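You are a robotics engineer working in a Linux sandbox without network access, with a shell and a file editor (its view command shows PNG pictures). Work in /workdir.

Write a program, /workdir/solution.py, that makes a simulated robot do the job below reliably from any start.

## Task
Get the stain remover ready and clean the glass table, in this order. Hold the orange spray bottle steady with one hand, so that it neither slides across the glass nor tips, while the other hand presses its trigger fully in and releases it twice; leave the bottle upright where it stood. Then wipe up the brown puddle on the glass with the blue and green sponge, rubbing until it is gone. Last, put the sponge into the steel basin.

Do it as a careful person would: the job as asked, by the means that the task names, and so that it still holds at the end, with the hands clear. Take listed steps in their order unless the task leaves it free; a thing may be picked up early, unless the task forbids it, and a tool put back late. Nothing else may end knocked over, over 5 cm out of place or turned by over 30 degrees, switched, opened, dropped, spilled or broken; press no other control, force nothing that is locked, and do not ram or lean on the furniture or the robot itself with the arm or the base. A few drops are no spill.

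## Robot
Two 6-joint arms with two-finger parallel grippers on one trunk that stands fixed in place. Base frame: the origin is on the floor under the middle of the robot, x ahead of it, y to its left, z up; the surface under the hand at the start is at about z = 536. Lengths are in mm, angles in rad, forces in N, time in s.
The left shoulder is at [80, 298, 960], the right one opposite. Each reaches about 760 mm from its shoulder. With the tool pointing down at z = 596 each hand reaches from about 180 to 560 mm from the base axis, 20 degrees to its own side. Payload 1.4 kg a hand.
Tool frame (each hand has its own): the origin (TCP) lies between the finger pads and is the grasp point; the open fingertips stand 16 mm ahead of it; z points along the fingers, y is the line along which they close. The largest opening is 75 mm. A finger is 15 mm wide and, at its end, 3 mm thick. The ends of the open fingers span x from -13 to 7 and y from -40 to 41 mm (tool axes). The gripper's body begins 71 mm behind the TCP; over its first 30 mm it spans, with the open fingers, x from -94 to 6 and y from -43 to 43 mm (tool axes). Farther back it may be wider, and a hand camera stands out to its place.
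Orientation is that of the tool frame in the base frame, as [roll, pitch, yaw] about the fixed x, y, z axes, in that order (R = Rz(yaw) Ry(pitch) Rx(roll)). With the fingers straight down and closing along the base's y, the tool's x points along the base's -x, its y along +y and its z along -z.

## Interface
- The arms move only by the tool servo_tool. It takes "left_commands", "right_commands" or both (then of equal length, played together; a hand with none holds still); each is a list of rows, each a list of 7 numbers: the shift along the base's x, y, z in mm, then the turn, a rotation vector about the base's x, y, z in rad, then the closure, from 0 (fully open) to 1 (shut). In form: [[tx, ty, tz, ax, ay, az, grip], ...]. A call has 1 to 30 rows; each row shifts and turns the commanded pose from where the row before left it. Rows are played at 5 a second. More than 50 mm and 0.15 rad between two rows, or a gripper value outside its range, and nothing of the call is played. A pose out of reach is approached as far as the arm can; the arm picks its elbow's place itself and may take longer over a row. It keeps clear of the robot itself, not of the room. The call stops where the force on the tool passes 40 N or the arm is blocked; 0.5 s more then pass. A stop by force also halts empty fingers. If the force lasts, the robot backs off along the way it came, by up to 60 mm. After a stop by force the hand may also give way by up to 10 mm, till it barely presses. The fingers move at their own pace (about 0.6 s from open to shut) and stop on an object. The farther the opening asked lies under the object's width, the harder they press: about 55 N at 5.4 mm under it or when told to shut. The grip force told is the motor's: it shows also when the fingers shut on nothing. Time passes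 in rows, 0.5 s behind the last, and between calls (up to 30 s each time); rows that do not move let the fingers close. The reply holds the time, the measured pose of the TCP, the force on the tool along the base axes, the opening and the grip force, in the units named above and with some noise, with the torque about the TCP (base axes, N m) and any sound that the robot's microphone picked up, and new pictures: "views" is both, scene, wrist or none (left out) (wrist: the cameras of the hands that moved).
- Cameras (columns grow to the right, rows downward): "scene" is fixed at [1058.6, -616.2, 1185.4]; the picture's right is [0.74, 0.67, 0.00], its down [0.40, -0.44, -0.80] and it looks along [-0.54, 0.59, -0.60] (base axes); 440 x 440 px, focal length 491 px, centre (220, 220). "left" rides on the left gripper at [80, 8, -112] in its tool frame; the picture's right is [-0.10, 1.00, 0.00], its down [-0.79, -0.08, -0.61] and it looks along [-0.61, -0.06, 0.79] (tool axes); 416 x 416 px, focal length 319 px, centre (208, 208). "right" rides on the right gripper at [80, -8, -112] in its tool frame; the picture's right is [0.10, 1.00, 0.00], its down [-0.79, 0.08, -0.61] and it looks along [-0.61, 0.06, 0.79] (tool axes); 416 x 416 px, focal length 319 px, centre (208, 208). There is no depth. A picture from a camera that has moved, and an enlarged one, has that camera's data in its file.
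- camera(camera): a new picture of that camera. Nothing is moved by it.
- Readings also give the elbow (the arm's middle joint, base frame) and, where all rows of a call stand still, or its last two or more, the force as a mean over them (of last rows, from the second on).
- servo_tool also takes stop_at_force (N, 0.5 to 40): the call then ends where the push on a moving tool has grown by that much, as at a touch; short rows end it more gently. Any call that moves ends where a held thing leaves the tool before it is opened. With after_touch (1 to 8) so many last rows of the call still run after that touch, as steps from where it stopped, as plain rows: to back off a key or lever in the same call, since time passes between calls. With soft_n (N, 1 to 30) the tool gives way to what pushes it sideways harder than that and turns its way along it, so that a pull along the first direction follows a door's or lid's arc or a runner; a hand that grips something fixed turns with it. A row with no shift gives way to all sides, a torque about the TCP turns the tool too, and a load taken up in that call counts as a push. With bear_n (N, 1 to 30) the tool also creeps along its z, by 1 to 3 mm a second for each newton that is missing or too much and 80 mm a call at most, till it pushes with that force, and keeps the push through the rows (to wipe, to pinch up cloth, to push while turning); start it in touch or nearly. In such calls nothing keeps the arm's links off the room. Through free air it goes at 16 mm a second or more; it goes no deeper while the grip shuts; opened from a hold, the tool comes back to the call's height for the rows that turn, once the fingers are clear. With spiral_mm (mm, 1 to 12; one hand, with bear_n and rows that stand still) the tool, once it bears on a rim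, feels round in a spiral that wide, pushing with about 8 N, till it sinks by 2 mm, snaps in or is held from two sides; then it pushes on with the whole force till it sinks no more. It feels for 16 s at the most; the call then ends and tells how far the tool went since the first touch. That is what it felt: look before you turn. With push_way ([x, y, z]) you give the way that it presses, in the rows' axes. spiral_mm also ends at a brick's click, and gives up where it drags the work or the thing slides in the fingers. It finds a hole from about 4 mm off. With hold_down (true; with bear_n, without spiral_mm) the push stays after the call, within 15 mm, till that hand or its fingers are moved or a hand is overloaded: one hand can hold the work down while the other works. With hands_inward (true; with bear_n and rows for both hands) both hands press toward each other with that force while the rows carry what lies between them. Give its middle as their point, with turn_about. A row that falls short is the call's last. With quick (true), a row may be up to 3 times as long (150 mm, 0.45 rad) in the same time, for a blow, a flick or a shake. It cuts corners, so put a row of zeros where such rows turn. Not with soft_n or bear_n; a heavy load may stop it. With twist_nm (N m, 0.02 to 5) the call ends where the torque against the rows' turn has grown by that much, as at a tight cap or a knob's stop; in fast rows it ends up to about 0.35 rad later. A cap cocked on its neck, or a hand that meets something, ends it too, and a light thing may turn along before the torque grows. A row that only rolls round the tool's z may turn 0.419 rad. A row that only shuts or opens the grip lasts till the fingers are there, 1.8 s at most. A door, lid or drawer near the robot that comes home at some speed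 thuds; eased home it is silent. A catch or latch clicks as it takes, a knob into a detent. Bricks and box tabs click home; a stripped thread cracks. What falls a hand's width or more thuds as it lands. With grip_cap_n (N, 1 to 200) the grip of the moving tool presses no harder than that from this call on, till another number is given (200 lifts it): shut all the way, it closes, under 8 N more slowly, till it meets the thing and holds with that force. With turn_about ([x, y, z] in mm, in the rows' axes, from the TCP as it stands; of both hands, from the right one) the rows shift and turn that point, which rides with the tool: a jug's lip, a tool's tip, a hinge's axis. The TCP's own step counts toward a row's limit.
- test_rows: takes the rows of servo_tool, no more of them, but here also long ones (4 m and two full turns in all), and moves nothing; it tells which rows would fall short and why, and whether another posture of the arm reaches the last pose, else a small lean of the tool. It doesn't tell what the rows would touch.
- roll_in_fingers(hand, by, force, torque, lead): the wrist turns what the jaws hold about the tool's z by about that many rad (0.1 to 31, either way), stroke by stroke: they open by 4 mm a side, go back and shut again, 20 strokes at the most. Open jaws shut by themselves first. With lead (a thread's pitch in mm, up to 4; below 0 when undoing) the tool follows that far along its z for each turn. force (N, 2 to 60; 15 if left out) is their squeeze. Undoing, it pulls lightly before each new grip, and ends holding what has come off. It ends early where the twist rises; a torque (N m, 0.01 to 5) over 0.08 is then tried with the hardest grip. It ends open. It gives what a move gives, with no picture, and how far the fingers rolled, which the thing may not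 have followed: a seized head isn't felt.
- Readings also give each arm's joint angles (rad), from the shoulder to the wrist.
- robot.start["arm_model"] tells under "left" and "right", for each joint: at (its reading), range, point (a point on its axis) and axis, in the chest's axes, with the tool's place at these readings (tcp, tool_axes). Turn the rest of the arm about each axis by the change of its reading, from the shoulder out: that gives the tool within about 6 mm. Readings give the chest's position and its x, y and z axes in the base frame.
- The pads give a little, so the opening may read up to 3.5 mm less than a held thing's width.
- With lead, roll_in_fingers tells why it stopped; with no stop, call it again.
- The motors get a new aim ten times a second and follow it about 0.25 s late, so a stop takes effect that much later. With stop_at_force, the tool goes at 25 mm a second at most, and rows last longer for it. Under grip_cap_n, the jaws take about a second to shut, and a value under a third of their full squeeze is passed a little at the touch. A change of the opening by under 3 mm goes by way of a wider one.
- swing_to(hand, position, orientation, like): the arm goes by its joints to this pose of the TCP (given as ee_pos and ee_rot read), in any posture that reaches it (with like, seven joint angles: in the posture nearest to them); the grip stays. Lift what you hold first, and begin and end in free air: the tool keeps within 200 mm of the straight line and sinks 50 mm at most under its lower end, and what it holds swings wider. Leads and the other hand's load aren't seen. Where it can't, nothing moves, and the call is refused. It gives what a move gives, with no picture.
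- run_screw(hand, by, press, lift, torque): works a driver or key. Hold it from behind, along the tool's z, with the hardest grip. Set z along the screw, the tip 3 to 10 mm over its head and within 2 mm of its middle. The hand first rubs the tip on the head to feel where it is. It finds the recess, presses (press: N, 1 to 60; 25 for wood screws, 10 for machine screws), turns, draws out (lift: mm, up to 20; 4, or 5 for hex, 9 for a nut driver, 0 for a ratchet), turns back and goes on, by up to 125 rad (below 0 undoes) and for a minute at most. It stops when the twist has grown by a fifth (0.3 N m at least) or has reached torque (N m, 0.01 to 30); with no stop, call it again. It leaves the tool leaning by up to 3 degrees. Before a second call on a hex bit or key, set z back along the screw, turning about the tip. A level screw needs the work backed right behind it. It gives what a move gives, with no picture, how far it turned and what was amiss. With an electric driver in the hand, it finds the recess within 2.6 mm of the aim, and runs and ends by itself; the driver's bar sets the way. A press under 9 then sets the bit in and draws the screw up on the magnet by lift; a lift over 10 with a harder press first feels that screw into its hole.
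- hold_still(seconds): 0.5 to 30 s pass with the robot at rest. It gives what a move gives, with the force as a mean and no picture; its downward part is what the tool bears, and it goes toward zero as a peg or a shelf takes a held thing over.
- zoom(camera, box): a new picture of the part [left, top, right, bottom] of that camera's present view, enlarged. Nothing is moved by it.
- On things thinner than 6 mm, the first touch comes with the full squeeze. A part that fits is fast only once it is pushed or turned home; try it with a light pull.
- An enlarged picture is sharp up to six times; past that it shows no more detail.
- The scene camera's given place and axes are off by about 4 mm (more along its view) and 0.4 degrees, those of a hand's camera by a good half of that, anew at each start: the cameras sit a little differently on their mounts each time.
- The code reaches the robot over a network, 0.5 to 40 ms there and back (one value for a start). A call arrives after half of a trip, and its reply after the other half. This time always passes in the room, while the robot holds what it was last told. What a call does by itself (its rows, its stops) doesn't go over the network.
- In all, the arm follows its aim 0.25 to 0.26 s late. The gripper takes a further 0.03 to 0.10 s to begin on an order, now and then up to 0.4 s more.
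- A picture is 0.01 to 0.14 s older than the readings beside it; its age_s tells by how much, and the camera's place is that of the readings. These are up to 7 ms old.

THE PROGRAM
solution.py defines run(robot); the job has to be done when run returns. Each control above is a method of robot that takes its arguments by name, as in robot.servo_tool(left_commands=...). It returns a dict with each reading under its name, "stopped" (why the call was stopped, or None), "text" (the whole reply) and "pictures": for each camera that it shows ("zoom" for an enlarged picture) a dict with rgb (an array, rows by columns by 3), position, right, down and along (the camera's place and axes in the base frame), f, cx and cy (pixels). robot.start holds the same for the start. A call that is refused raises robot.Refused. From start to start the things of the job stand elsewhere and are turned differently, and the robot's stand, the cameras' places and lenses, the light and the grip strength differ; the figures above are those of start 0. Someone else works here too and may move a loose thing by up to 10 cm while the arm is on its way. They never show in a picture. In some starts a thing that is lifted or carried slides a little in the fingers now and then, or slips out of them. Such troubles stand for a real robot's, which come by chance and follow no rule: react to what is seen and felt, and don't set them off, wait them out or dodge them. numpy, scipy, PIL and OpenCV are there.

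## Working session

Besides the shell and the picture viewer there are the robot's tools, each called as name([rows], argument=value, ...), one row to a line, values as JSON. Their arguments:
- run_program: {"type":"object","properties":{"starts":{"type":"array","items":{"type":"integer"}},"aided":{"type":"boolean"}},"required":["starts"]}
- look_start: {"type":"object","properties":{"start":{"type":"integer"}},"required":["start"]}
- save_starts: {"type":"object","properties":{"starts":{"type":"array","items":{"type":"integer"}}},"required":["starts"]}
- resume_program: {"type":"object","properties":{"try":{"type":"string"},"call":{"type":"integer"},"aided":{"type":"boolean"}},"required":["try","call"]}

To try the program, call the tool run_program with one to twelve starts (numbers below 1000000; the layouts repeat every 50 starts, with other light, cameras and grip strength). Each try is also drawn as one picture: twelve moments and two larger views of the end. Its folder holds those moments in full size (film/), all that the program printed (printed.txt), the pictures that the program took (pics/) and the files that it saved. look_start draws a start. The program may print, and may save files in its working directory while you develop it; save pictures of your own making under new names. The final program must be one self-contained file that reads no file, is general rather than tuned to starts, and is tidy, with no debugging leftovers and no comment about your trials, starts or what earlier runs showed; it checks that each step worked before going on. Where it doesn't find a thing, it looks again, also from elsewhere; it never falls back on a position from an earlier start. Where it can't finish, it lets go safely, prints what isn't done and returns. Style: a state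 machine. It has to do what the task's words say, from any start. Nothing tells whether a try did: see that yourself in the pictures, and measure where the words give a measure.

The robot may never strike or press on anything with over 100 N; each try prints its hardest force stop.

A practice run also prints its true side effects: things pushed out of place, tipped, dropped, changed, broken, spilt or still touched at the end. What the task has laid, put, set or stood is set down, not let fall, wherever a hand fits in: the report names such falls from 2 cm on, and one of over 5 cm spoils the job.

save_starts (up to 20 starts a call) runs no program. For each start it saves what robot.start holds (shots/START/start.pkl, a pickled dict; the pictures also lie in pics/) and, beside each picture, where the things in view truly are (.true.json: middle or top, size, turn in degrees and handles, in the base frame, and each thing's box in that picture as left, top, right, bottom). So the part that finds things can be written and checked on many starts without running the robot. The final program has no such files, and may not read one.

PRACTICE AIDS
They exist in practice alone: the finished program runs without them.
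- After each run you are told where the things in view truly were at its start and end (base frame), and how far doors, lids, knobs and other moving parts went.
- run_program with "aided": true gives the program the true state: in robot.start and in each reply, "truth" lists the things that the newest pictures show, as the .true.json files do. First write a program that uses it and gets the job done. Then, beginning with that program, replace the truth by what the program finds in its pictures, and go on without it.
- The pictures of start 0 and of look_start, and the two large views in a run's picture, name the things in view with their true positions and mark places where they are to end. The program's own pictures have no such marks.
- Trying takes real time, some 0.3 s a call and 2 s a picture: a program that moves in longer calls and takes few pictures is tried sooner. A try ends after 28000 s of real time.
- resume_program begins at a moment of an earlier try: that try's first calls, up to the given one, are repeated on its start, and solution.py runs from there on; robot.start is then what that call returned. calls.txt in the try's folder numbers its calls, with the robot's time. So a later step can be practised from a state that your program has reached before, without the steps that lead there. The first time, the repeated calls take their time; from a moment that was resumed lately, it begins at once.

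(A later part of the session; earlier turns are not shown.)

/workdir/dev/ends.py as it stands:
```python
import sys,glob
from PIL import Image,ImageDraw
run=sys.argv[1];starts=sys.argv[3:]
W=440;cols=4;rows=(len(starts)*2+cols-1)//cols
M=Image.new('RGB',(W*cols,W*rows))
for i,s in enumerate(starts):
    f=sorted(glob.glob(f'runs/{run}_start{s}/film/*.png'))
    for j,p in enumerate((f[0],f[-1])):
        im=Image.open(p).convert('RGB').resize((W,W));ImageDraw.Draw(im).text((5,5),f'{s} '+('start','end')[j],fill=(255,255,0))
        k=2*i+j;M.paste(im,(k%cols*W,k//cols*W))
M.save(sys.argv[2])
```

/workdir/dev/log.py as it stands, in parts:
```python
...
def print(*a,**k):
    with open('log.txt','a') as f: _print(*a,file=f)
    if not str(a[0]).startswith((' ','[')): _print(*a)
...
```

```bash
cd /workdir; cat src/70_job.py
```

```text
# --------------------------------------------------------------------------- the job

class State(enum.Enum):
    SURVEY = "finding the things"
    AIM = "bringing both hands to the bottle"
    HOLD = "taking hold of the bottle"
    PINCH = "reaching for the trigger"
    PUMP = "working the trigger"
    RELEASE = "letting go of the bottle"
    FIND_PUDDLE = "finding the puddle"
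    PICK = "picking up the sponge"
    WIPE = "wiping"
    HAND_OVER = "setting the sponge down for the other hand"
    INSPECT = "looking for remains"
    STOW = "putting the sponge into the basin"
    VERIFY = "checking the result"
    DONE = "done"


class Job:
    """Each state checks its own work and names the next. After a setback the hands let go and survey anew."""

    PRESSES, MOST_WIPES, MOST_VISITS, MOST_SETBACKS = 2, 5, 30, 8

    def __init__(self, robot):
        self.rig = Rig(robot)
        self.scout = Scout(self.rig)
        self.retreats, self.attempts = {}, {}
        self.holder = self.presser = self.hold = self.pinch = self.bottle_seen = None
        self.carrier = self.picked_at = self.region = self.stains = None
        self.presses = self.wipes = 0
        self.bottle_stayed, self.rubbed, self.stowed = True, False, False

    def run(self):
        steps = {State.SURVEY: self.survey, State.AIM: self.aim, State.HOLD: self.take_hold,
                 State.PINCH: self.reach_trigger, State.PUMP: self.pump, State.RELEASE: self.release,
                 State.FIND_PUDDLE: self.find_puddle, State.PICK: self.pick, State.WIPE: self.wipe,
                 State.HAND_OVER: self.hand_over, State.INSPECT: self.inspect, State.STOW: self.stow,
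                 State.VERIFY: self.verify}
        state, visits, setbacks = State.SURVEY, collections.Counter(), collections.Counter()
        while state is not State.DONE and visits[state] < self.MOST_VISITS and setbacks[state] < self.MOST_SETBACKS:
            visits[state] += 1
            try:
                state = steps[state]()
            except Setback as setback:
                print(f"Setback while {state.value}: {setback}")
                setbacks[state] += 1
                self.recover()
                state = State.SURVEY
        self.let_go()
        self.report()

    def recover(self):
        """Notes the grasps that were tried, so that others come first next time, and takes the hands away."""
        for hand in [*self.attempts]:
            hand.tried.append(self.attempts.pop(hand))
        with contextlib.suppress(Setback):
            self.scout.glance()
        self.let_go()

    def report(self):
        aims = {"the trigger is not pressed twice": self.presses == self.PRESSES,
                "the bottle has not stayed in its place": self.bottle_stayed,
                "the puddle is not gone": self.stains is not None and not len(self.stains),
                "the sponge is not in the basin": self.stowed}
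        missed = [text for text, met in aims.items() if not met]
        print("Not done: " + "; ".join(missed) + "." if missed else "The job is done.")

    # ---- moves that several states share

    def come_near(self, hand, thing, grasp, spared=()):
        """Brings the hand to where it sees the whole thing, clear of the spared balls, and corrects it by that.

        Tells whether the thing has kept its place; if the scene camera shows it elsewhere, that place is noted.
        """
        tool, obstacles = thing.place @ grasp.tool, self.scout.obstacles()
        self.attempts[hand] = tool
        crowd = np.vstack([obstacles, self.rig.other(hand).balls(), *spared])
        ways = reachable(hand, viewpoints(hand, thing, tool), pose(), 0, OPEN, crowd, least_room=0.03, least_gap=4)
        hand.travel_to_first([way.grasp.tool for way in ways], obstacles)
        sighted = self.scout.sight_again(thing)
        if sighted and thing.offset(sighted.place) > 15:
            thing.place = sighted.place
            return False
        seen = hand.recognise(thing.shape, thing.place)
        if not sighted:
            self.check_place(hand, thing, seen, 35)
        hand.correct(seen, thing.place)
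        return True

    def come_before(self, hand, tool):
        self.attempts[hand] = tool
        hand.travel(backed(tool, RUN_IN), self.scout.obstacles())

    def home_in(self, hand, thing, grasp, standoffs, leeway, tolerance=1.0):
        """Steers the open hand onto the grasp by its camera, and gives the place at which it sees the thing."""
        tool = thing.place @ grasp.tool
        self.come_before(hand, tool)
        self.retreats[hand] = -RUN_IN * tool[:3, 2]
        seen = hand.recognise(thing.shape, thing.place)
        self.check_place(hand, thing, seen, 18)
        for standoff in standoffs:
            hand.glide(backed(seen @ grasp.tool, standoff), 8, tolerance=1.0 + 0.02 * standoff)
            seen = hand.recognise(thing.shape, seen, roughly=False)
        return hand.settle(thing.shape, seen, grasp.tool, leeway, tolerance)

    def set_down(self, hand, tool):
        """Lowers the sponge till it bears at this tool pose, opens the hand and lifts that clear."""
        shape, grasp = hand.load.shape, hand.load.grasp
        hand.glide(raised(tool, 10))
        hand.glide(raised(tool, -4), 4, touching=True)
        self.scout.sponge = Thing(shape, tool @ np.linalg.inv(grasp))
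        self.back_off(hand)
        self.scout.park(hand)

    def back_off(self, hand):
        """Opens the hand and draws it back from what it is at."""
        hand.load = None
        if hand in self.retreats:
            retreat = self.retreats.pop(hand)
            hand.rest()
            hand.set_jaws(OPEN)
            hand.withdraw(retreat)

    def let_go(self):
        """Sets down what is held and takes the hands away, the one that came last first; parks the upper first."""
        for hand in [*reversed(self.retreats)]:
            with contextlib.suppress(Setback):
                if hand.load and hand.holds():
                    hand.withdraw(20 * UP)
                    hand.travel(raised(self.picked_at, LIFT), self.scout.obstacles())
                    self.set_down(hand, self.picked_at)
            with contextlib.suppress(Setback):
                if hand.load and hand.holds():
                    hand.glide(raised(hand.tool, self.picked_at[2, 3] - hand.tool[2, 3]), 4, touching=True)
            with contextlib.suppress(Setback):
                self.back_off(hand)
        for hand in 2 * sorted(self.rig.hands, key=lambda hand: -apply(hand.tool, Arm.WRIST)[2]):
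            with contextlib.suppress(Setback):
                self.scout.park(hand)

    def check_place(self, hand, thing, seen, leeway):
        """Checks that the hand sees the thing near its place; with each attempt the arm itself may be farther off."""
        offset = max(thing.offset(levelled(seen, hand.tool[:3, 3])), 0.6 * thing.offset(seen))
        if offset > leeway + 4 * len(hand.tried):
            raise Setback("the thing has been moved")

    def check_grip(self, hand):
        if not hand.holds():
            raise Setback(f"the sponge is not in the {hand.name} hand")

    # ---- states

    def survey(self):
        for hand in self.rig.hands:
            self.scout.park(hand)
        self.scout.find_bottle()
        self.scout.find_basin()
        self.scout.find_sponge()
        if self.presses < self.PRESSES:
            return State.AIM
        return State.FIND_PUDDLE if self.region is None else State.INSPECT if self.rubbed else State.PICK

    def plan_pumping(self, holder, presser):
        return plan_pumping(holder, presser, self.scout.bottle.place, self.scout.obstacles(but=self.scout.bottle))

    def check_roles(self, options):
        if not options and self.plan_pumping(self.presser, self.holder):
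            raise Setback("the hands have to change roles")

    def aim(self):
        """Shares out the work and brings both hands near, the pressing one first, since the other may bar its way."""
        self.let_go()
        bottle = self.scout.bottle
        plans = [(*hands, *plan) for hands in itertools.permutations(self.rig.hands)
                 for plan in self.plan_pumping(*hands)]
        if not plans:
            raise Setback("the hands do not both reach the bottle")
        self.holder, self.presser, self.hold, self.pinch, _ = max(plans, key=last)
        way_in = (bottle.place @ self.hold.grasp.tool)[:3, 2]
        approach = [self.hold.balls - [*back * way_in, 0] for back in (0, 35, 70)]
        for hand, grasp, spared in ((self.presser, self.pinch, approach), (self.holder, self.hold.grasp, [])):
            if not self.come_near(hand, bottle, grasp, spared):
                return State.AIM
        return State.HOLD

    def take_hold(self):
        """Refines the plan for the arms as they truly lie, grips the spray head and presses the bottle down."""
        hand, bottle, waiting = self.holder, self.scout.bottle, self.presser.balls()
        plans = self.plan_pumping(hand, self.presser)
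        self.check_roles(plans)
        plans = [(hold, pinch, score - 3 * angle(hold.grasp.tool, self.hold.grasp.tool) -
                  3 * angle(pinch.tool, self.pinch.tool))
                 for hold, pinch, score in plans if gaps(hold.balls, waiting).min() > 10]
        self.hold, self.pinch, _ = max(plans, key=last, default=(self.hold, self.pinch, 0))
        hand.correct(self.home_in(hand, bottle, self.hold.grasp, (40,), HOLD_LEEWAY), bottle.place)
        hand.rest()
        hand.set_jaws(0, force=50)
        self.check_hold()
        hand.bear_down(bottle.middle, 12)
        del self.attempts[hand]
        return State.PINCH

    def check_hold(self):
        if abs(self.holder.opening - HEAD_WIDTH) > 4 or self.holder.squeeze < 10:
            raise Setback("the bottle is not held by its head")

    def choose_pinch(self):
        """The best pinch for the arms as they truly lie, which the pressing hand's camera tells anew."""
        hand, bottle = self.presser, self.scout.bottle
        hand.correct(hand.recognise(BOTTLE, bottle.place), bottle.place)
        hold = replace(self.hold, balls=self.holder.balls(), read=self.holder.arm.balls(self.holder.q, HEAD_WIDTH))
        options = teamed(hold, pinches_beside(hand, bottle.place, self.scout.obstacles(but=bottle)))
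        self.check_roles(options)
        options.sort(key=lambda option: 3 * angle(option[0].tool, self.pinch.tool) - last(option))
        obstacles = self.scout.obstacles()
        open_ones = (pinch for pinch, _ in options[:20] if hand.can_enter(bottle.place @ pinch.tool, obstacles))
        return next(open_ones, self.pinch)

    def reach_trigger(self):
        """Puts the fingers round trigger and neck. The wrist's play differs by posture, so it chooses twice."""
        hand, bottle = self.presser, self.scout.bottle
        self.pinch = self.choose_pinch()
        self.come_before(hand, bottle.place @ self.pinch.tool)
        self.pinch = self.choose_pinch()
        self.bottle_seen = self.home_in(hand, bottle, self.pinch, (40, 22), PINCH_LEEWAY)
        return State.PUMP

    def work_trigger(self, widths, spans):
        """Takes the fingers through these widths, and the hand along as the spans over neck and trigger ask.

        The hand is aimed a little high, since the slanting trigger pushes it down.
        """
        hand, pinch = self.presser, self.pinch
        tools = [shifted(pinch.tool, (span - pinch.released) / 2 * pinch.across + 1.5 * UP) for span in spans]
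        hand.follow([hand.joints_for(self.bottle_seen @ tool) for tool in tools],
                    [closure_for(width) for width in widths], touching=True, lead=0.9, grip_cap_n=28)

    def squeeze_trigger(self):
        """Shuts the fingers in steps of over 3 mm, since the jaws reach a nearer width by way of a wider one.

        They squeeze hard only if they lie oblique or stop early, since that makes them slide down the trigger.
        """
        hand, pinch = self.presser, self.pinch
        hand.set_jaws(pinch.released + 6)
        widths = np.append(np.arange(pinch.released + 1, 34, -5), 30)
        self.work_trigger(widths, np.clip(widths + 1.5, pinch.pressed - 1, pinch.released))
        if pinch.oblique or hand.opening > pinch.pressed + 0.5:
            hand.set_jaws(30, force=55)

    def ease_trigger(self):
        """Opens the fingers with the hand ahead of them, or the trigger's spring would push the bottle along.

        They pause at the released width, at which the rear finger still keeps the neck in its place.
        """
        pinch = self.pinch
        travel = (pinch.released - pinch.pressed) * np.array([1, 2, 3, 3, 3, 3, 3]) / 3
        spans = np.minimum(pinch.pressed + travel + 4.5, pinch.released + 2)
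        self.work_trigger([30, 30, *self.presser.opening + travel, OPEN],
                          [pinch.pressed + 1, pinch.pressed + 1, *spans, spans[-1]])

    def pump(self):
        hand, pinch = self.presser, self.pinch
        self.check_hold()
        self.squeeze_trigger()
        if hand.opening < 33:
            hand.rest()
            hand.withdraw(self.retreats.pop(hand))
            hand.set_jaws(OPEN)
            raise Setback("the fingers have slipped past the trigger")
        fully_in = hand.squeeze > 18 and hand.opening < (pinch.pressed + pinch.released) / 2
        self.presses += fully_in
        self.ease_trigger()
        if not fully_in:
            raise Setback("the trigger did not go fully in")
        if hand.opening < pinch.released + 4:
            raise Setback("the trigger is not released")
        if self.presses == self.PRESSES:
            return State.RELEASE
        seen = hand.recognise(BOTTLE, self.bottle_seen, roughly=False)
        self.bottle_seen = hand.settle(BOTTLE, seen, pinch.tool, PINCH_LEEWAY)
        return State.PUMP

    def release(self):
        self.let_go()
        before, self.bottle_stayed = self.scout.bottle, False
        self.scout.find_bottle()
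        self.bottle_stayed = before.offset(self.scout.bottle.place) < 20
        return State.FIND_PUDDLE

    def find_puddle(self):
        self.region, self.stains = self.scout.find_puddle()
        return State.PICK

    def plan_wipe(self, hand, load, points):
        margin = max(24 - 4 * self.wipes, 10)
        return plan_wipe(hand, load, points, self.scout.obstacles(but=self.scout.sponge), margin)

    def plan_stowing(self, hand, load):
        return plan_stowing(hand, load, self.scout.basin, self.scout.obstacles(but=self.scout.sponge))

    def pick(self):
        sponge, obstacles = self.scout.sponge, self.scout.obstacles(but=self.scout.sponge)
        if len(self.stains) and self.wipes < self.MOST_WIPES:
            then, depths, use = State.WIPE, [DEEP], functools.partial(self.plan_wipe, points=self.stains[::4])
        else:
            then, depths, use = State.STOW, [DEEP, SHALLOW], self.plan_stowing
        plan = plan_pick(self.rig.hands, sponge, obstacles, depths, use)
        if not plan:
            self.wipes += then is State.WIPE
            then, plan = State.HAND_OVER, plan_pick(self.rig.hands, sponge, obstacles, [DEEP], lambda *_: [0])
        if not plan:
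            if not len(self.stains) and self.scout.sponge_is_in_basin():
                return State.VERIFY
            raise Setback("no hand reaches the sponge")
        hand, grasp, _ = plan
        self.scout.park(self.rig.other(hand))
        if not self.come_near(hand, sponge, grasp) or hand.room(sponge.place @ grasp.tool) < 0.03:
            return State.PICK
        seen = self.home_in(hand, sponge, grasp, (35,), SPONGE_LEEWAY, SPONGE_TOLERANCE)
        hand.rest()
        hand.level_on(seen)
        self.carrier, self.picked_at, self.retreats[hand] = hand, hand.tool, 70 * UP
        hand.set_jaws(held_width(sponge.shape), force=18)
        hand.load, self.scout.sponge = grasp.load, None
        hand.withdraw(LIFT * UP)
        self.check_grip(hand)
        return then

    def wipe(self):
        hand, points = self.carrier, self.stains
        self.scout.glance()
        depth = min(7 + 3 * self.wipes, 14)
        for _ in range(3):
            plan = self.plan_wipe(hand, hand.load, points) if len(points) else None
            if not plan or not plan[1].any():
                break
            tools, covered, _ = plan
            hand.travel(raised(tools[0], LIFT), self.scout.obstacles())
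            hand.glide(raised(tools[0], 8))
            hand.glide(raised(tools[0], -depth), 4, touching=True)
            hand.follow([hand.joints_for(aim) for aim in pressed_down(hand.arm, tools, depth)], touching=True)
            hand.glide(raised(tools[-1], LIFT))
            self.check_grip(hand)
            points = points[~covered]
        self.wipes, self.rubbed = self.wipes + 1, True
        return State.HAND_OVER

    def hand_over(self):
        giver, scout = self.carrier, self.scout
        taker, obstacles = self.rig.other(giver), scout.obstacles()
        takings = list(sponge_grasps(giver.load.shape, leans=[0]))
        takings = [replace(grasp, merit=grasp.merit + last(plan)) for grasp in takings
                   if (plan := self.plan_stowing(taker, grasp.load))] or takings
        wet = Stains.GRID[self.region]
        ground = np.vstack([wet, apply(scout.basin.place, ring(0, 60, 60)), scout.bottle.place[:3, 3],
                            self.picked_at[:3, 3]])
        places = plan_handover(giver, taker, takings, ground, wet, obstacles)
        above = giver.travel_to_first([raised(place @ giver.load.grasp, LIFT) for place in places], obstacles)
        self.check_grip(giver)
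        self.set_down(giver, raised(above, -LIFT))
        scout.find_sponge()
        return State.INSPECT

    def inspect(self):
        self.stains, self.rubbed = self.scout.find_remains(self.region), False
        return State.PICK

    def stow(self):
        hand, scout = self.carrier, self.scout
        basin = scout.basin
        plan = self.plan_stowing(hand, hand.load)
        if not plan:
            raise Setback(f"the {hand.name} hand does not reach into the basin")
        hand.travel(raised(plan[0], OVER_RIM), scout.obstacles())
        self.check_grip(hand)
        scout.glance()
        if distance(scout.basin.place, basin.place) > 15:
            return State.STOW
        self.retreats[hand] = OVER_RIM * UP
        self.set_down(hand, plan[0])
        return State.VERIFY

    def verify(self):
        self.scout.glance()
        self.stowed = self.scout.sponge_is_in_basin()
        if not self.stowed:
            raise Setback("the sponge does not show in the basin")
        return State.DONE


def run(robot):
    Job(robot).run()
```

View /workdir/runs/090_start2021/film.png

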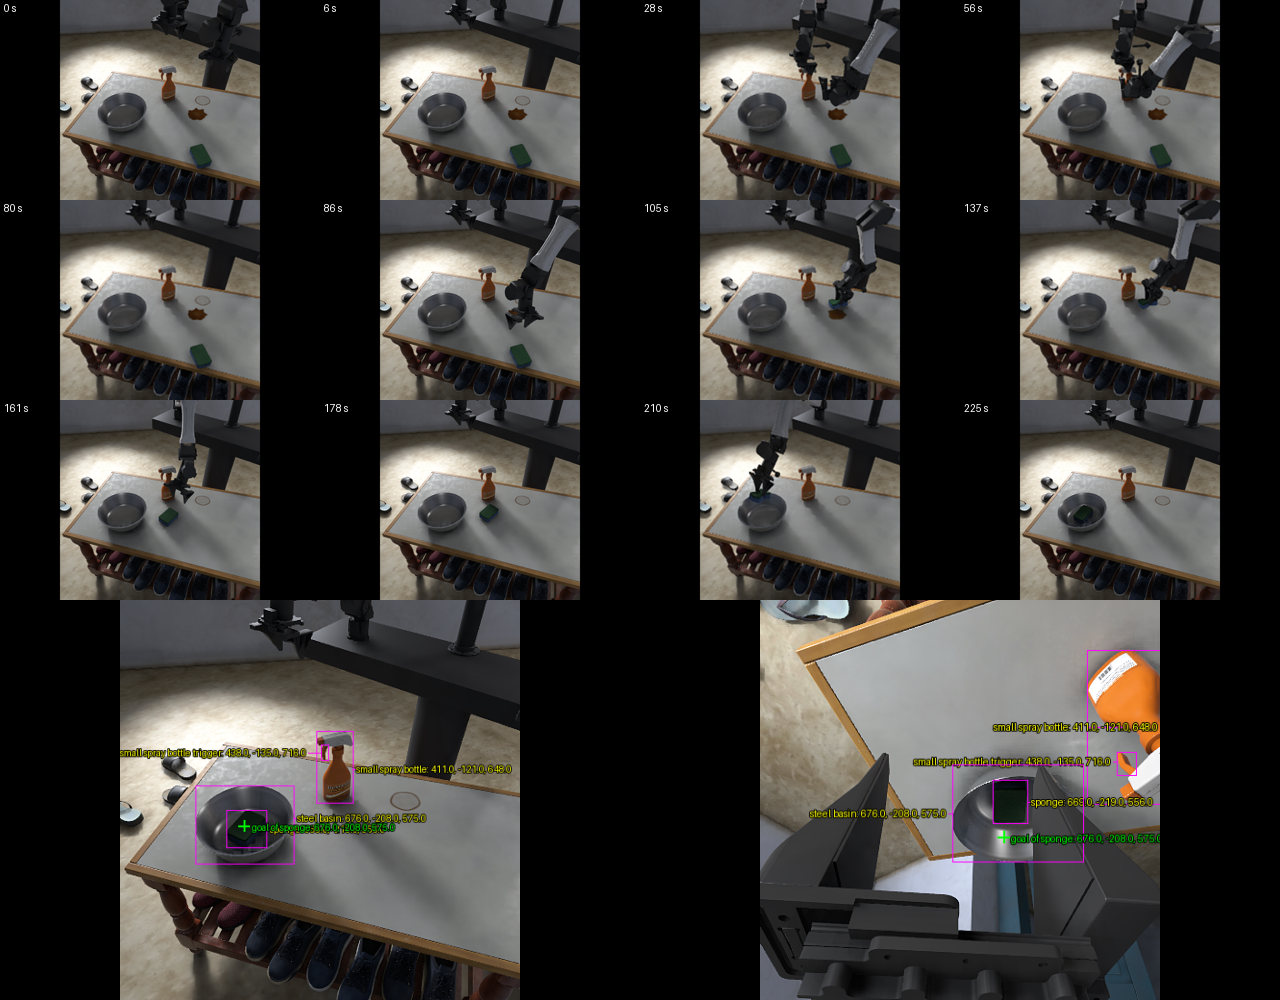

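run_program(starts=[40,41,42,43,44,45,46,47,48,49])

```text
start 40: the program ran to its end; ended at 196 s after 157 calls; force stops 0; side effects: none; picture: runs/091_start40/film.png
truly, at the start (base frame, mm): small spray bottle middle [422.0, -78.0, 648.0], turned 139.0 degrees; small spray bottle trigger middle [445.0, -98.0, 716.0], turned to -0.0 degrees (shut 0.0, open 20.0); sponge middle [553.0, 201.0, 552.0]; steel basin middle [516.0, -307.0, 575.0], turned 39.0 degrees
truly, at the end (base frame, mm): small spray bottle middle [425.0, -80.0, 648.0], turned 138.0 degrees; small spray bottle trigger middle [448.0, -100.0, 716.0], turned to -0.0 degrees (shut 0.0, open 20.0); sponge middle [522.0, -308.0, 556.0]; steel basin middle [516.0, -307.0, 575.0], turned 39.0 degrees
truly, parts that move: small spray bottle trigger turns from 0 (shut) to 20 (open) degrees: -0 at the start, -0 to 20 on the way, -0 at the end
The job is done.

start 41: the program ran to its end; ended at 209 s after 163 calls; force stops 0; side effects: none; picture: runs/091_start41/film.png
truly, at the start (base frame, mm): small spray bottle middle [584.0, -66.0, 648.0], turned 157.0 degrees; small spray bottle trigger middle [612.0, -78.0, 716.0], turned to -0.0 degrees (shut 0.0, open 20.0); sponge middle [540.0, 181.0, 552.0]; steel basin middle [517.0, -308.0, 575.0], turned -44.0 degrees
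truly, at the end (base frame, mm): small spray bottle middle [584.0, -66.0, 648.0], turned 156.0 degrees; small spray bottle trigger middle [612.0, -78.0, 716.0], turned to -0.0 degrees (shut 0.0, open 20.0); sponge middle [511.0, -291.0, 556.0]; steel basin middle [517.0, -308.0, 575.0], turned -44.0 degrees
truly, parts that move: small spray bottle trigger turns from 0 (shut) to 20 (open) degrees: -0 at the start, -0 to 20 on the way, -0 at the end
The job is done.

start 42: the program ran to its end; ended at 211 s after 162 calls; force stops 0; side effects: none; picture: runs/091_start42/film.png
truly, at the start (base frame, mm): small spray bottle middle [495.0, -149.0, 648.0], turned 107.0 degrees; small spray bottle trigger middle [504.0, -178.0, 716.0], turned to -0.0 degrees (shut 0.0, open 20.0); sponge middle [585.0, 297.0, 552.0]; steel basin middle [670.0, -303.0, 575.0], turned -107.0 degrees
truly, at the end (base frame, mm): small spray bottle middle [492.0, -146.0, 648.0], turned 106.0 degrees; small spray bottle trigger middle [501.0, -175.0, 716.0], turned to -0.0 degrees (shut 0.0, open 20.0); sponge middle [652.0, -310.0, 556.0]; steel basin middle [670.0, -303.0, 575.0], turned -107.0 degrees
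truly, parts that move: small spray bottle trigger turns from 0 (shut) to 20 (open) degrees: -0 at the start, -0 to 20 on the way, -0 at the end
The job is done.

start 43: the program ran to its end; ended at 241 s after 193 calls; force stops 0; side effects: none; picture: runs/091_start43/film.png
truly, at the start (base frame, mm): small spray bottle middle [340.0, -8.0, 648.0], turned 50.0 degrees; small spray bottle trigger middle [320.0, -31.0, 716.0], turned to -0.0 degrees (shut 0.0, open 20.0); sponge middle [494.0, 221.0, 552.0]; steel basin middle [536.0, -318.0, 575.0], turned -105.0 degrees
truly, at the end (base frame, mm): small spray bottle middle [337.0, -10.0, 648.0], turned 50.0 degrees; small spray bottle trigger middle [318.0, -33.0, 716.0], turned to -0.0 degrees (shut 0.0, open 20.0); sponge middle [543.0, -311.0, 556.0]; steel basin middle [536.0, -318.0, 575.0], turned -105.0 degrees
truly, parts that move: small spray bottle trigger turns from 0 (shut) to 20 (open) degrees: -0 at the start, -0 to 20 on the way, -0 at the end
The job is done.

start 44: the program ran to its end; ended at 230 s after 195 calls; force stops 0; side effects: none; picture: runs/091_start44/film.png
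truly, at the start (base frame, mm): small spray bottle middle [590.0, 162.0, 648.0], turned -167.0 degrees; small spray bottle trigger middle [619.0, 168.0, 716.0], turned to -0.0 degrees (shut 0.0, open 20.0); sponge middle [420.0, 378.0, 552.0]; steel basin middle [721.0, -193.0, 575.0], turned -153.0 degrees
truly, at the end (base frame, mm): small spray bottle middle [589.0, 162.0, 648.0], turned -167.0 degrees; small spray bottle trigger middle [619.0, 169.0, 716.0], turned to -0.0 degrees (shut 0.0, open 20.0); sponge middle [695.0, -191.0, 556.0]; steel basin middle [721.0, -193.0, 575.0], turned -153.0 degrees
truly, parts that move: small spray bottle trigger turns from 0 (shut) to 20 (open) degrees: -0 at the start, -0 to 20 on the way, -0 at the end
The job is done.

start 45: the program ran to its end; ended at 216 s after 169 calls; force stops 0; side effects: none; picture: runs/091_start45/film.png
truly, at the start (base frame, mm): small spray bottle middle [516.0, 125.0, 648.0], turned 56.0 degrees; small spray bottle trigger middle [498.0, 99.0, 716.0], turned to -0.0 degrees (shut 0.0, open 20.0); sponge middle [578.0, 288.0, 552.0]; steel basin middle [636.0, -214.0, 575.0], turned -134.0 degrees
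truly, at the end (base frame, mm): small spray bottle middle [518.0, 127.0, 648.0], turned 56.0 degrees; small spray bottle trigger middle [501.0, 102.0, 716.0], turned to -0.0 degrees (shut 0.0, open 20.0); sponge middle [621.0, -217.0, 556.0]; steel basin middle [636.0, -214.0, 575.0], turned -133.0 degrees
truly, parts that move: small spray bottle trigger turns from 0 (shut) to 20 (open) degrees: -0 at the start, -0 to 20 on the way, -0 at the end
The job is done.

start 46: the program ran to its end; ended at 220 s after 178 calls; force stops 0; side effects: none; picture: runs/091_start46/film.png
truly, at the start (base frame, mm): small spray bottle middle [557.0, -22.0, 648.0], turned 136.0 degrees; small spray bottle trigger middle [579.0, -43.0, 716.0], turned to -0.0 degrees (shut 0.0, open 20.0); sponge middle [465.0, 284.0, 552.0]; steel basin middle [509.0, -338.0, 575.0], turned 1.0 degrees
truly, at the end (base frame, mm): small spray bottle middle [557.0, -24.0, 648.0], turned 135.0 degrees; small spray bottle trigger middle [579.0, -46.0, 716.0], turned to -0.0 degrees (shut 0.0, open 20.0); sponge middle [512.0, -325.0, 556.0]; steel basin middle [509.0, -338.0, 575.0], turned 1.0 degrees
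truly, parts that move: small spray bottle trigger turns from 0 (shut) to 20 (open) degrees: -0 at the start, -0 to 20 on the way, -0 at the end
The job is done.

start 47: the program ran to its end; ended at 223 s after 177 calls; force stops 0; side effects: none; picture: runs/091_start47/film.png
truly, at the start (base frame, mm): small spray bottle middle [488.0, 88.0, 648.0], turned -116.0 degrees; small spray bottle trigger middle [501.0, 115.0, 716.0], turned to -0.0 degrees (shut 0.0, open 20.0); sponge middle [609.0, 265.0, 552.0]; steel basin middle [598.0, -155.0, 575.0], turned -48.0 degrees
truly, at the end (base frame, mm): small spray bottle middle [489.0, 89.0, 648.0], turned -115.0 degrees; small spray bottle trigger middle [502.0, 117.0, 716.0], turned to -0.0 degrees (shut 0.0, open 20.0); sponge middle [602.0, -147.0, 556.0]; steel basin middle [598.0, -155.0, 575.0], turned -48.0 degrees
truly, parts that move: small spray bottle trigger turns from 0 (shut) to 20 (open) degrees: -0 at the start, -0 to 20 on the way, -0 at the end
The job is done.

start 48: the program ran to its end; ended at 184 s after 146 calls; force stops 0; side effects: none; picture: runs/091_start48/film.png
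truly, at the start (base frame, mm): small spray bottle middle [409.0, -56.0, 648.0], turned -37.0 degrees; small spray bottle trigger middle [385.0, -37.0, 716.0], turned to -0.0 degrees (shut 0.0, open 20.0); sponge middle [594.0, 315.0, 552.0]; steel basin middle [675.0, -207.0, 575.0], turned 176.0 degrees
truly, at the end (base frame, mm): small spray bottle middle [408.0, -57.0, 648.0], turned -37.0 degrees; small spray bottle trigger middle [384.0, -38.0, 716.0], turned to -0.0 degrees (shut 0.0, open 20.0); sponge middle [691.0, -193.0, 556.0]; steel basin middle [675.0, -207.0, 575.0], turned 176.0 degrees
truly, parts that move: small spray bottle trigger turns from 0 (shut) to 20 (open) degrees: -0 at the start, -0 to 20 on the way, -0 at the end
The job is done.

start 49: the program ran to its end; ended at 219 s after 175 calls; force stops 0; side effects: none; picture: runs/091_start49/film.png
truly, at the start (base frame, mm): small spray bottle middle [556.0, 87.0, 648.0], turned -31.0 degrees; small spray bottle trigger middle [530.0, 103.0, 716.0], turned to -0.0 degrees (shut 0.0, open 20.0); sponge middle [561.0, 250.0, 552.0]; steel basin middle [527.0, -206.0, 575.0], turned 103.0 degrees
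truly, at the end (base frame, mm): small spray bottle middle [555.0, 87.0, 648.0], turned -31.0 degrees; small spray bottle trigger middle [529.0, 103.0, 716.0], turned to -0.0 degrees (shut 0.0, open 20.0); sponge middle [524.0, -213.0, 556.0]; steel basin middle [527.0, -206.0, 575.0], turned 103.0 degrees
truly, parts that move: small spray bottle trigger turns from 0 (shut) to 20 (open) degrees: -0 at the start, -0 to 20 on the way, -0 at the end
The job is done.
```

```bash
cd /workdir; cp solution.py /tmp/solution_091.py; cp -r src /tmp/src_091; python3 dev/ends.py 091 ends91_a.png 40 41 42 43 44 45; python3 dev/ends.py 091 ends91_b.png 46 47 48 49; ls runs/091_start40 runs/091_start40/film; ls runs/091_start40/pics | grep png | tr '\n' ' '; sed -n 40,90p runs/091_start40/calls.txt | cut -c1-220
```

```text
runs/091_start40:
calls.txt
film
film.png
pics
printed.txt
solution.py

runs/091_start40/film:
00_0s.png
01_6s.png
02_18s.png
03_35s.png
04_59s.png
05_74s.png
06_86s.png
07_98s.png
08_132s.png
09_156s.png
10_175s.png
11_196s.png
000_left.png 000_right.png 000_scene.png 008_scene.png 009_zoom.png 010_scene.png 011_zoom.png 012_scene.png 013_zoom.png 017_scene.png 018_zoom.png 019_left.png 023_scene.png 024_zoom.png 025_right.png 028_right.png 030_right.png 035_right.png 040_left.png 045_left.png 051_left.png 054_left.png 057_left.png 063_left.png 068_left.png 088_scene.png 089_zoom.png 090_scene.png 091_zoom.png 095_scene.png 096_zoom.png 097_left.png 100_left.png 103_left.png 105_left.png 111_scene.png 112_zoom.png 113_zoom.png 139_scene.png 140_zoom.png 141_zoom.png 144_left.png 152_scene.png 153_zoom.png 154_right.png 157_right.png 159_right.png 161_right.png 168_scene.png 169_zoom.png 170_zoom.png 180_scene.png 181_zoom.png 182_zoom.png 183_zoom.png 40 33.7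 s camera
41 34.1 s test_rows
42 34.1 s test_rows
43 34.1 s test_rows
44 35.2 s servo_tool
45 35.2 s camera
46 36.5 s servo_tool
47 37.2 s servo_tool
48 37.2 s camera
49 38.5 s servo_tool
50 39.2 s servo_tool
51 39.2 s camera
52 40.4 s servo_tool
53 41.1 s servo_tool
54 41.8 s servo_tool
55 42.6 s servo_tool
56 42.6 s camera
57 44.0 s servo_tool
58 46.2 s servo_tool
59 48.9 s servo_tool
60 48.9 s camera
61 50.3 s servo_tool
62 52.5 s servo_tool
63 55.4 s servo_tool
64 56.1 s swing_to
65 57.2 s servo_tool
66 59.0 s servo_tool
67 59.7 s swing_to
68 61.3 s servo_tool
69 63.0 s servo_tool
70 63.7 s swing_to
71 63.8 s test_rows
72 68.1 s servo_tool
73 68.8 s swing_to
74 68.9 s test_rows
75 73.8 s servo_tool
76 73.8 s camera
77 73.9 s zoom
78 74.2 s camera
79 74.3 s zoom
80 76.5 s test_rows
81 79.8 s servo_tool
82 79.8 s camera
83 79.9 s zoom
84 80.0 s camera
85 80.1 s test_rows
86 81.2 s servo_tool
87 81.2 s camera
88 82.4 s servo_tool
89 83.2 s servo_tool
90 83.2 s camera
```

View /workdir/ends91_a.png

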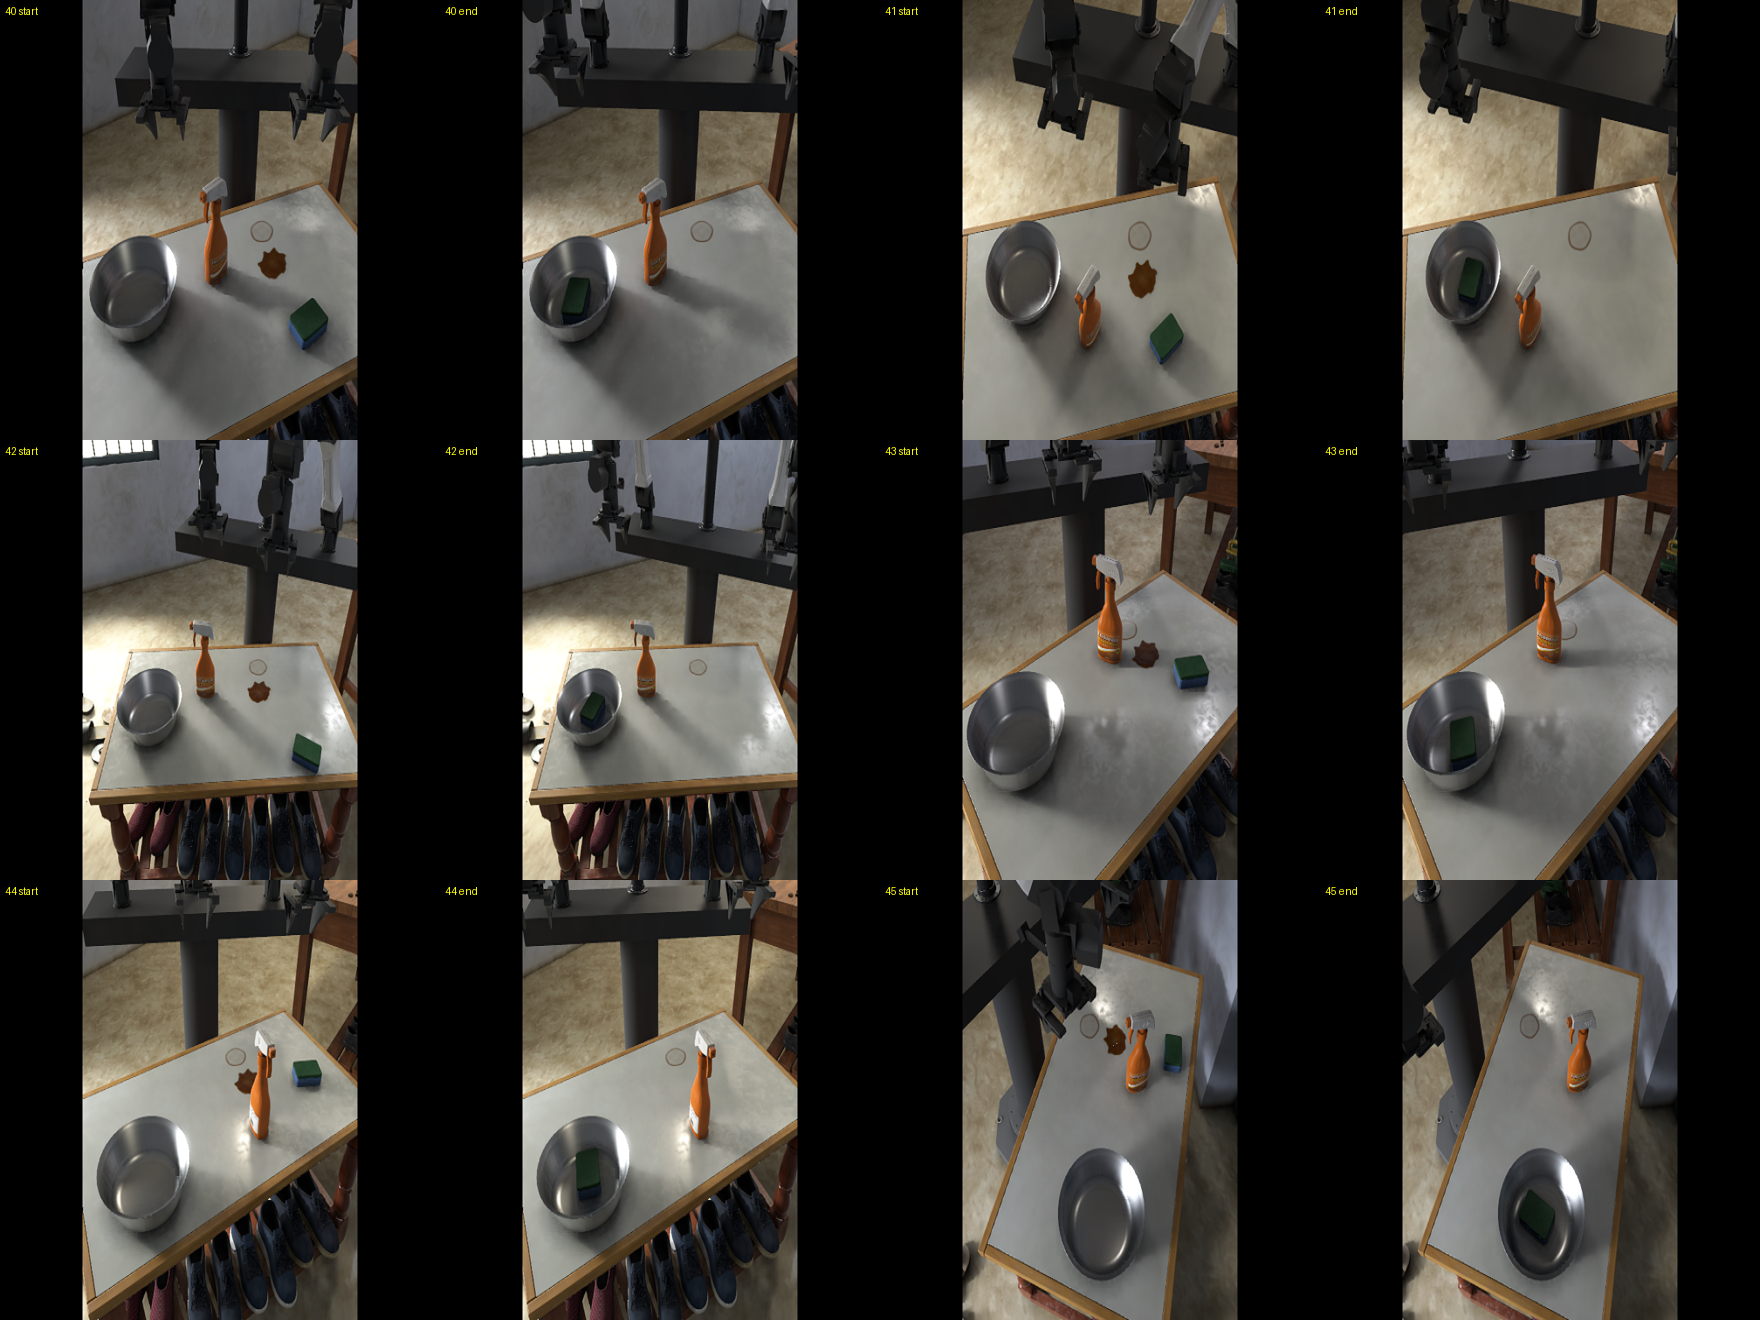

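View /workdir/ends91_b.png

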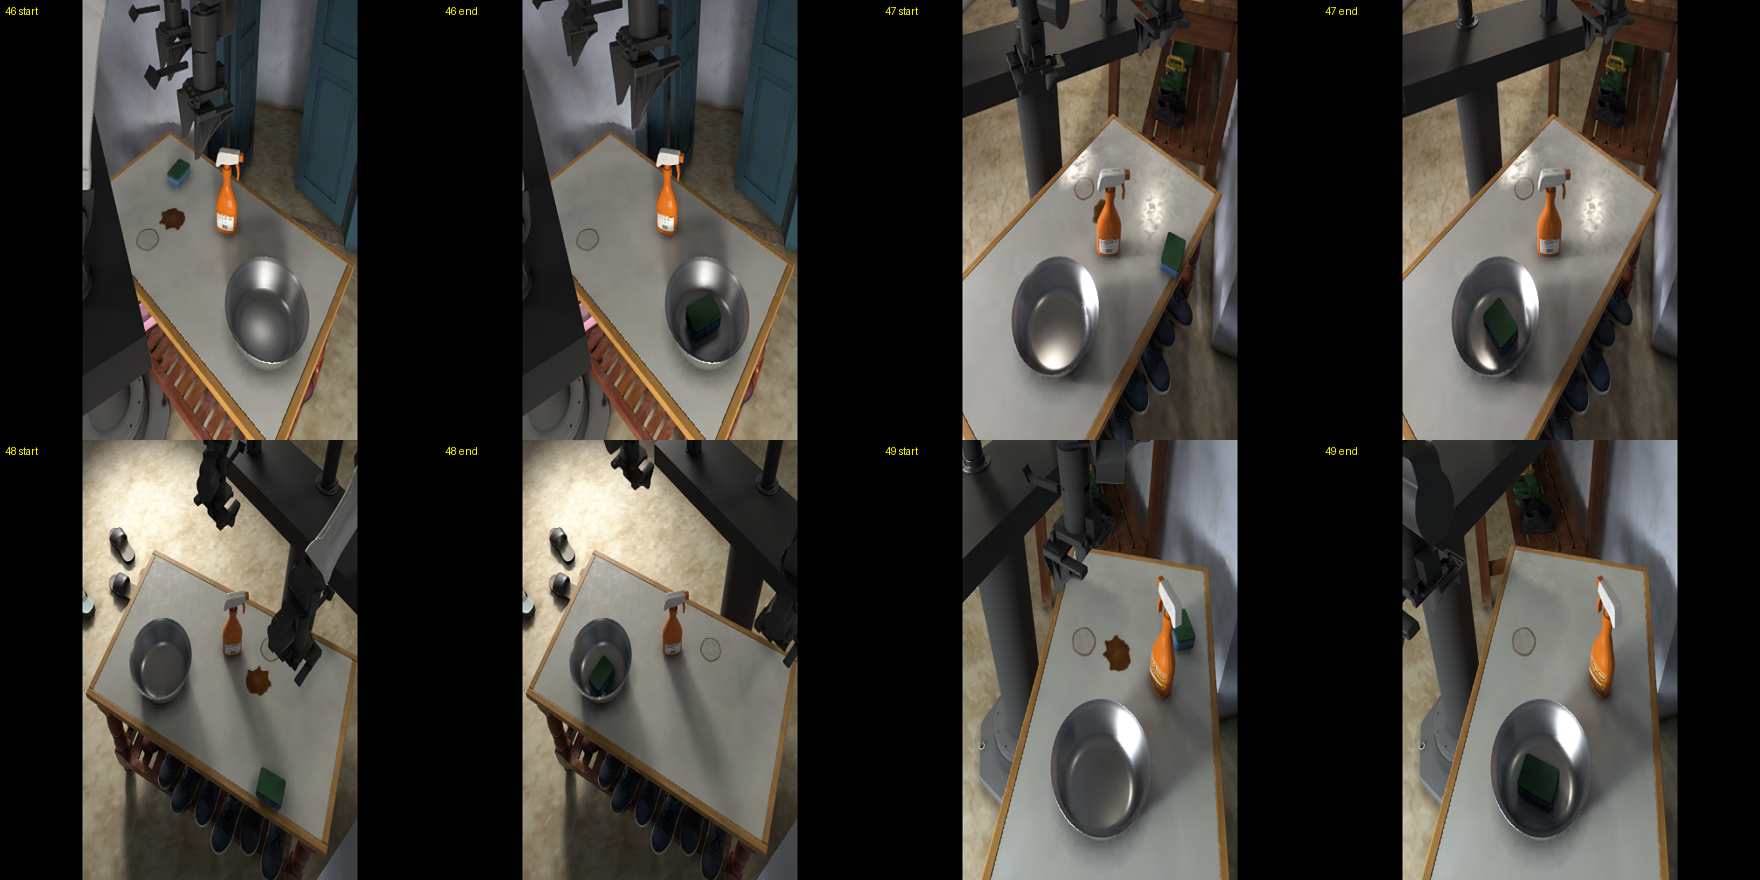

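```bash
cd /workdir; cat > dev/insp.py <<'EOF'
import sys,glob,os
from PIL import Image,ImageDraw
run=sys.argv[1];starts=sys.argv[3:]
tiles=[]
for s in starts:
    f=sorted(glob.glob(f'runs/{run}_start{s}/pics/*.png'))
    names=[os.path.basename(p)[:-4] for p in f]
    lefts=[i for i,n in enumerate(names) if n.endswith('left')]
    i=lefts[-1]
    j=i
    while names[j].endswith('left'): j-=1
    print(s,names[j-3:i+4])
    for k in range(j,i+1): tiles.append((s,names[k],f[k]))
W=416;cols=4;rows=(len(tiles)+cols-1)//cols
M=Image.new('RGB',(W*cols,W*rows))
for k,(s,n,p) in enumerate(tiles):
    im=Image.open(p).convert('RGB').resize((W,W));ImageDraw.Draw(im).text((5,5),f'{s} {n}',fill=(255,255,0));M.paste(im,(k%cols*W,k//cols*W))
M.save(sys.argv[2])
EOF
python3 dev/insp.py 091 insp91_a.png 40 41 42 43 44; python3 dev/insp.py 091 insp91_b.png 45 46 47 48 49
```

```text
40 ['113_zoom', '139_scene', '140_zoom', '141_zoom', '144_left', '152_scene', '153_zoom', '154_right']
41 ['104_scene', '105_zoom', '109_scene', '110_zoom', '111_left', '114_left', '116_left', '118_left', '124_scene', '125_zoom', '126_zoom']
42 ['104_scene', '105_zoom', '109_scene', '110_zoom', '111_left', '114_left', '116_left', '118_left', '124_scene', '125_zoom', '126_zoom']
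43 ['153_zoom', '176_scene', '177_zoom', '178_zoom', '181_left', '188_scene', '189_zoom', '190_right']
44 ['167_scene', '168_zoom', '169_zoom', '172_right', '179_left', '186_scene', '187_zoom', '188_right']
45 ['124_zoom', '151_scene', '152_zoom', '153_zoom', '156_left', '163_scene', '164_zoom', '165_right']
46 ['134_zoom', '160_scene', '161_zoom', '162_zoom', '165_left', '172_scene', '173_zoom', '174_right']
47 ['128_zoom', '154_scene', '155_zoom', '156_zoom', '159_left', '165_left', '173_scene', '174_zoom', '175_right']
48 ['082_scene', '083_zoom', '087_scene', '088_zoom', '089_left', '092_left', '094_left', '096_left', '102_scene', '103_zoom', '104_zoom']
49 ['155_zoom', '156_zoom', '157_zoom', '158_zoom', '161_left', '168_scene', '169_zoom', '170_zoom']
```

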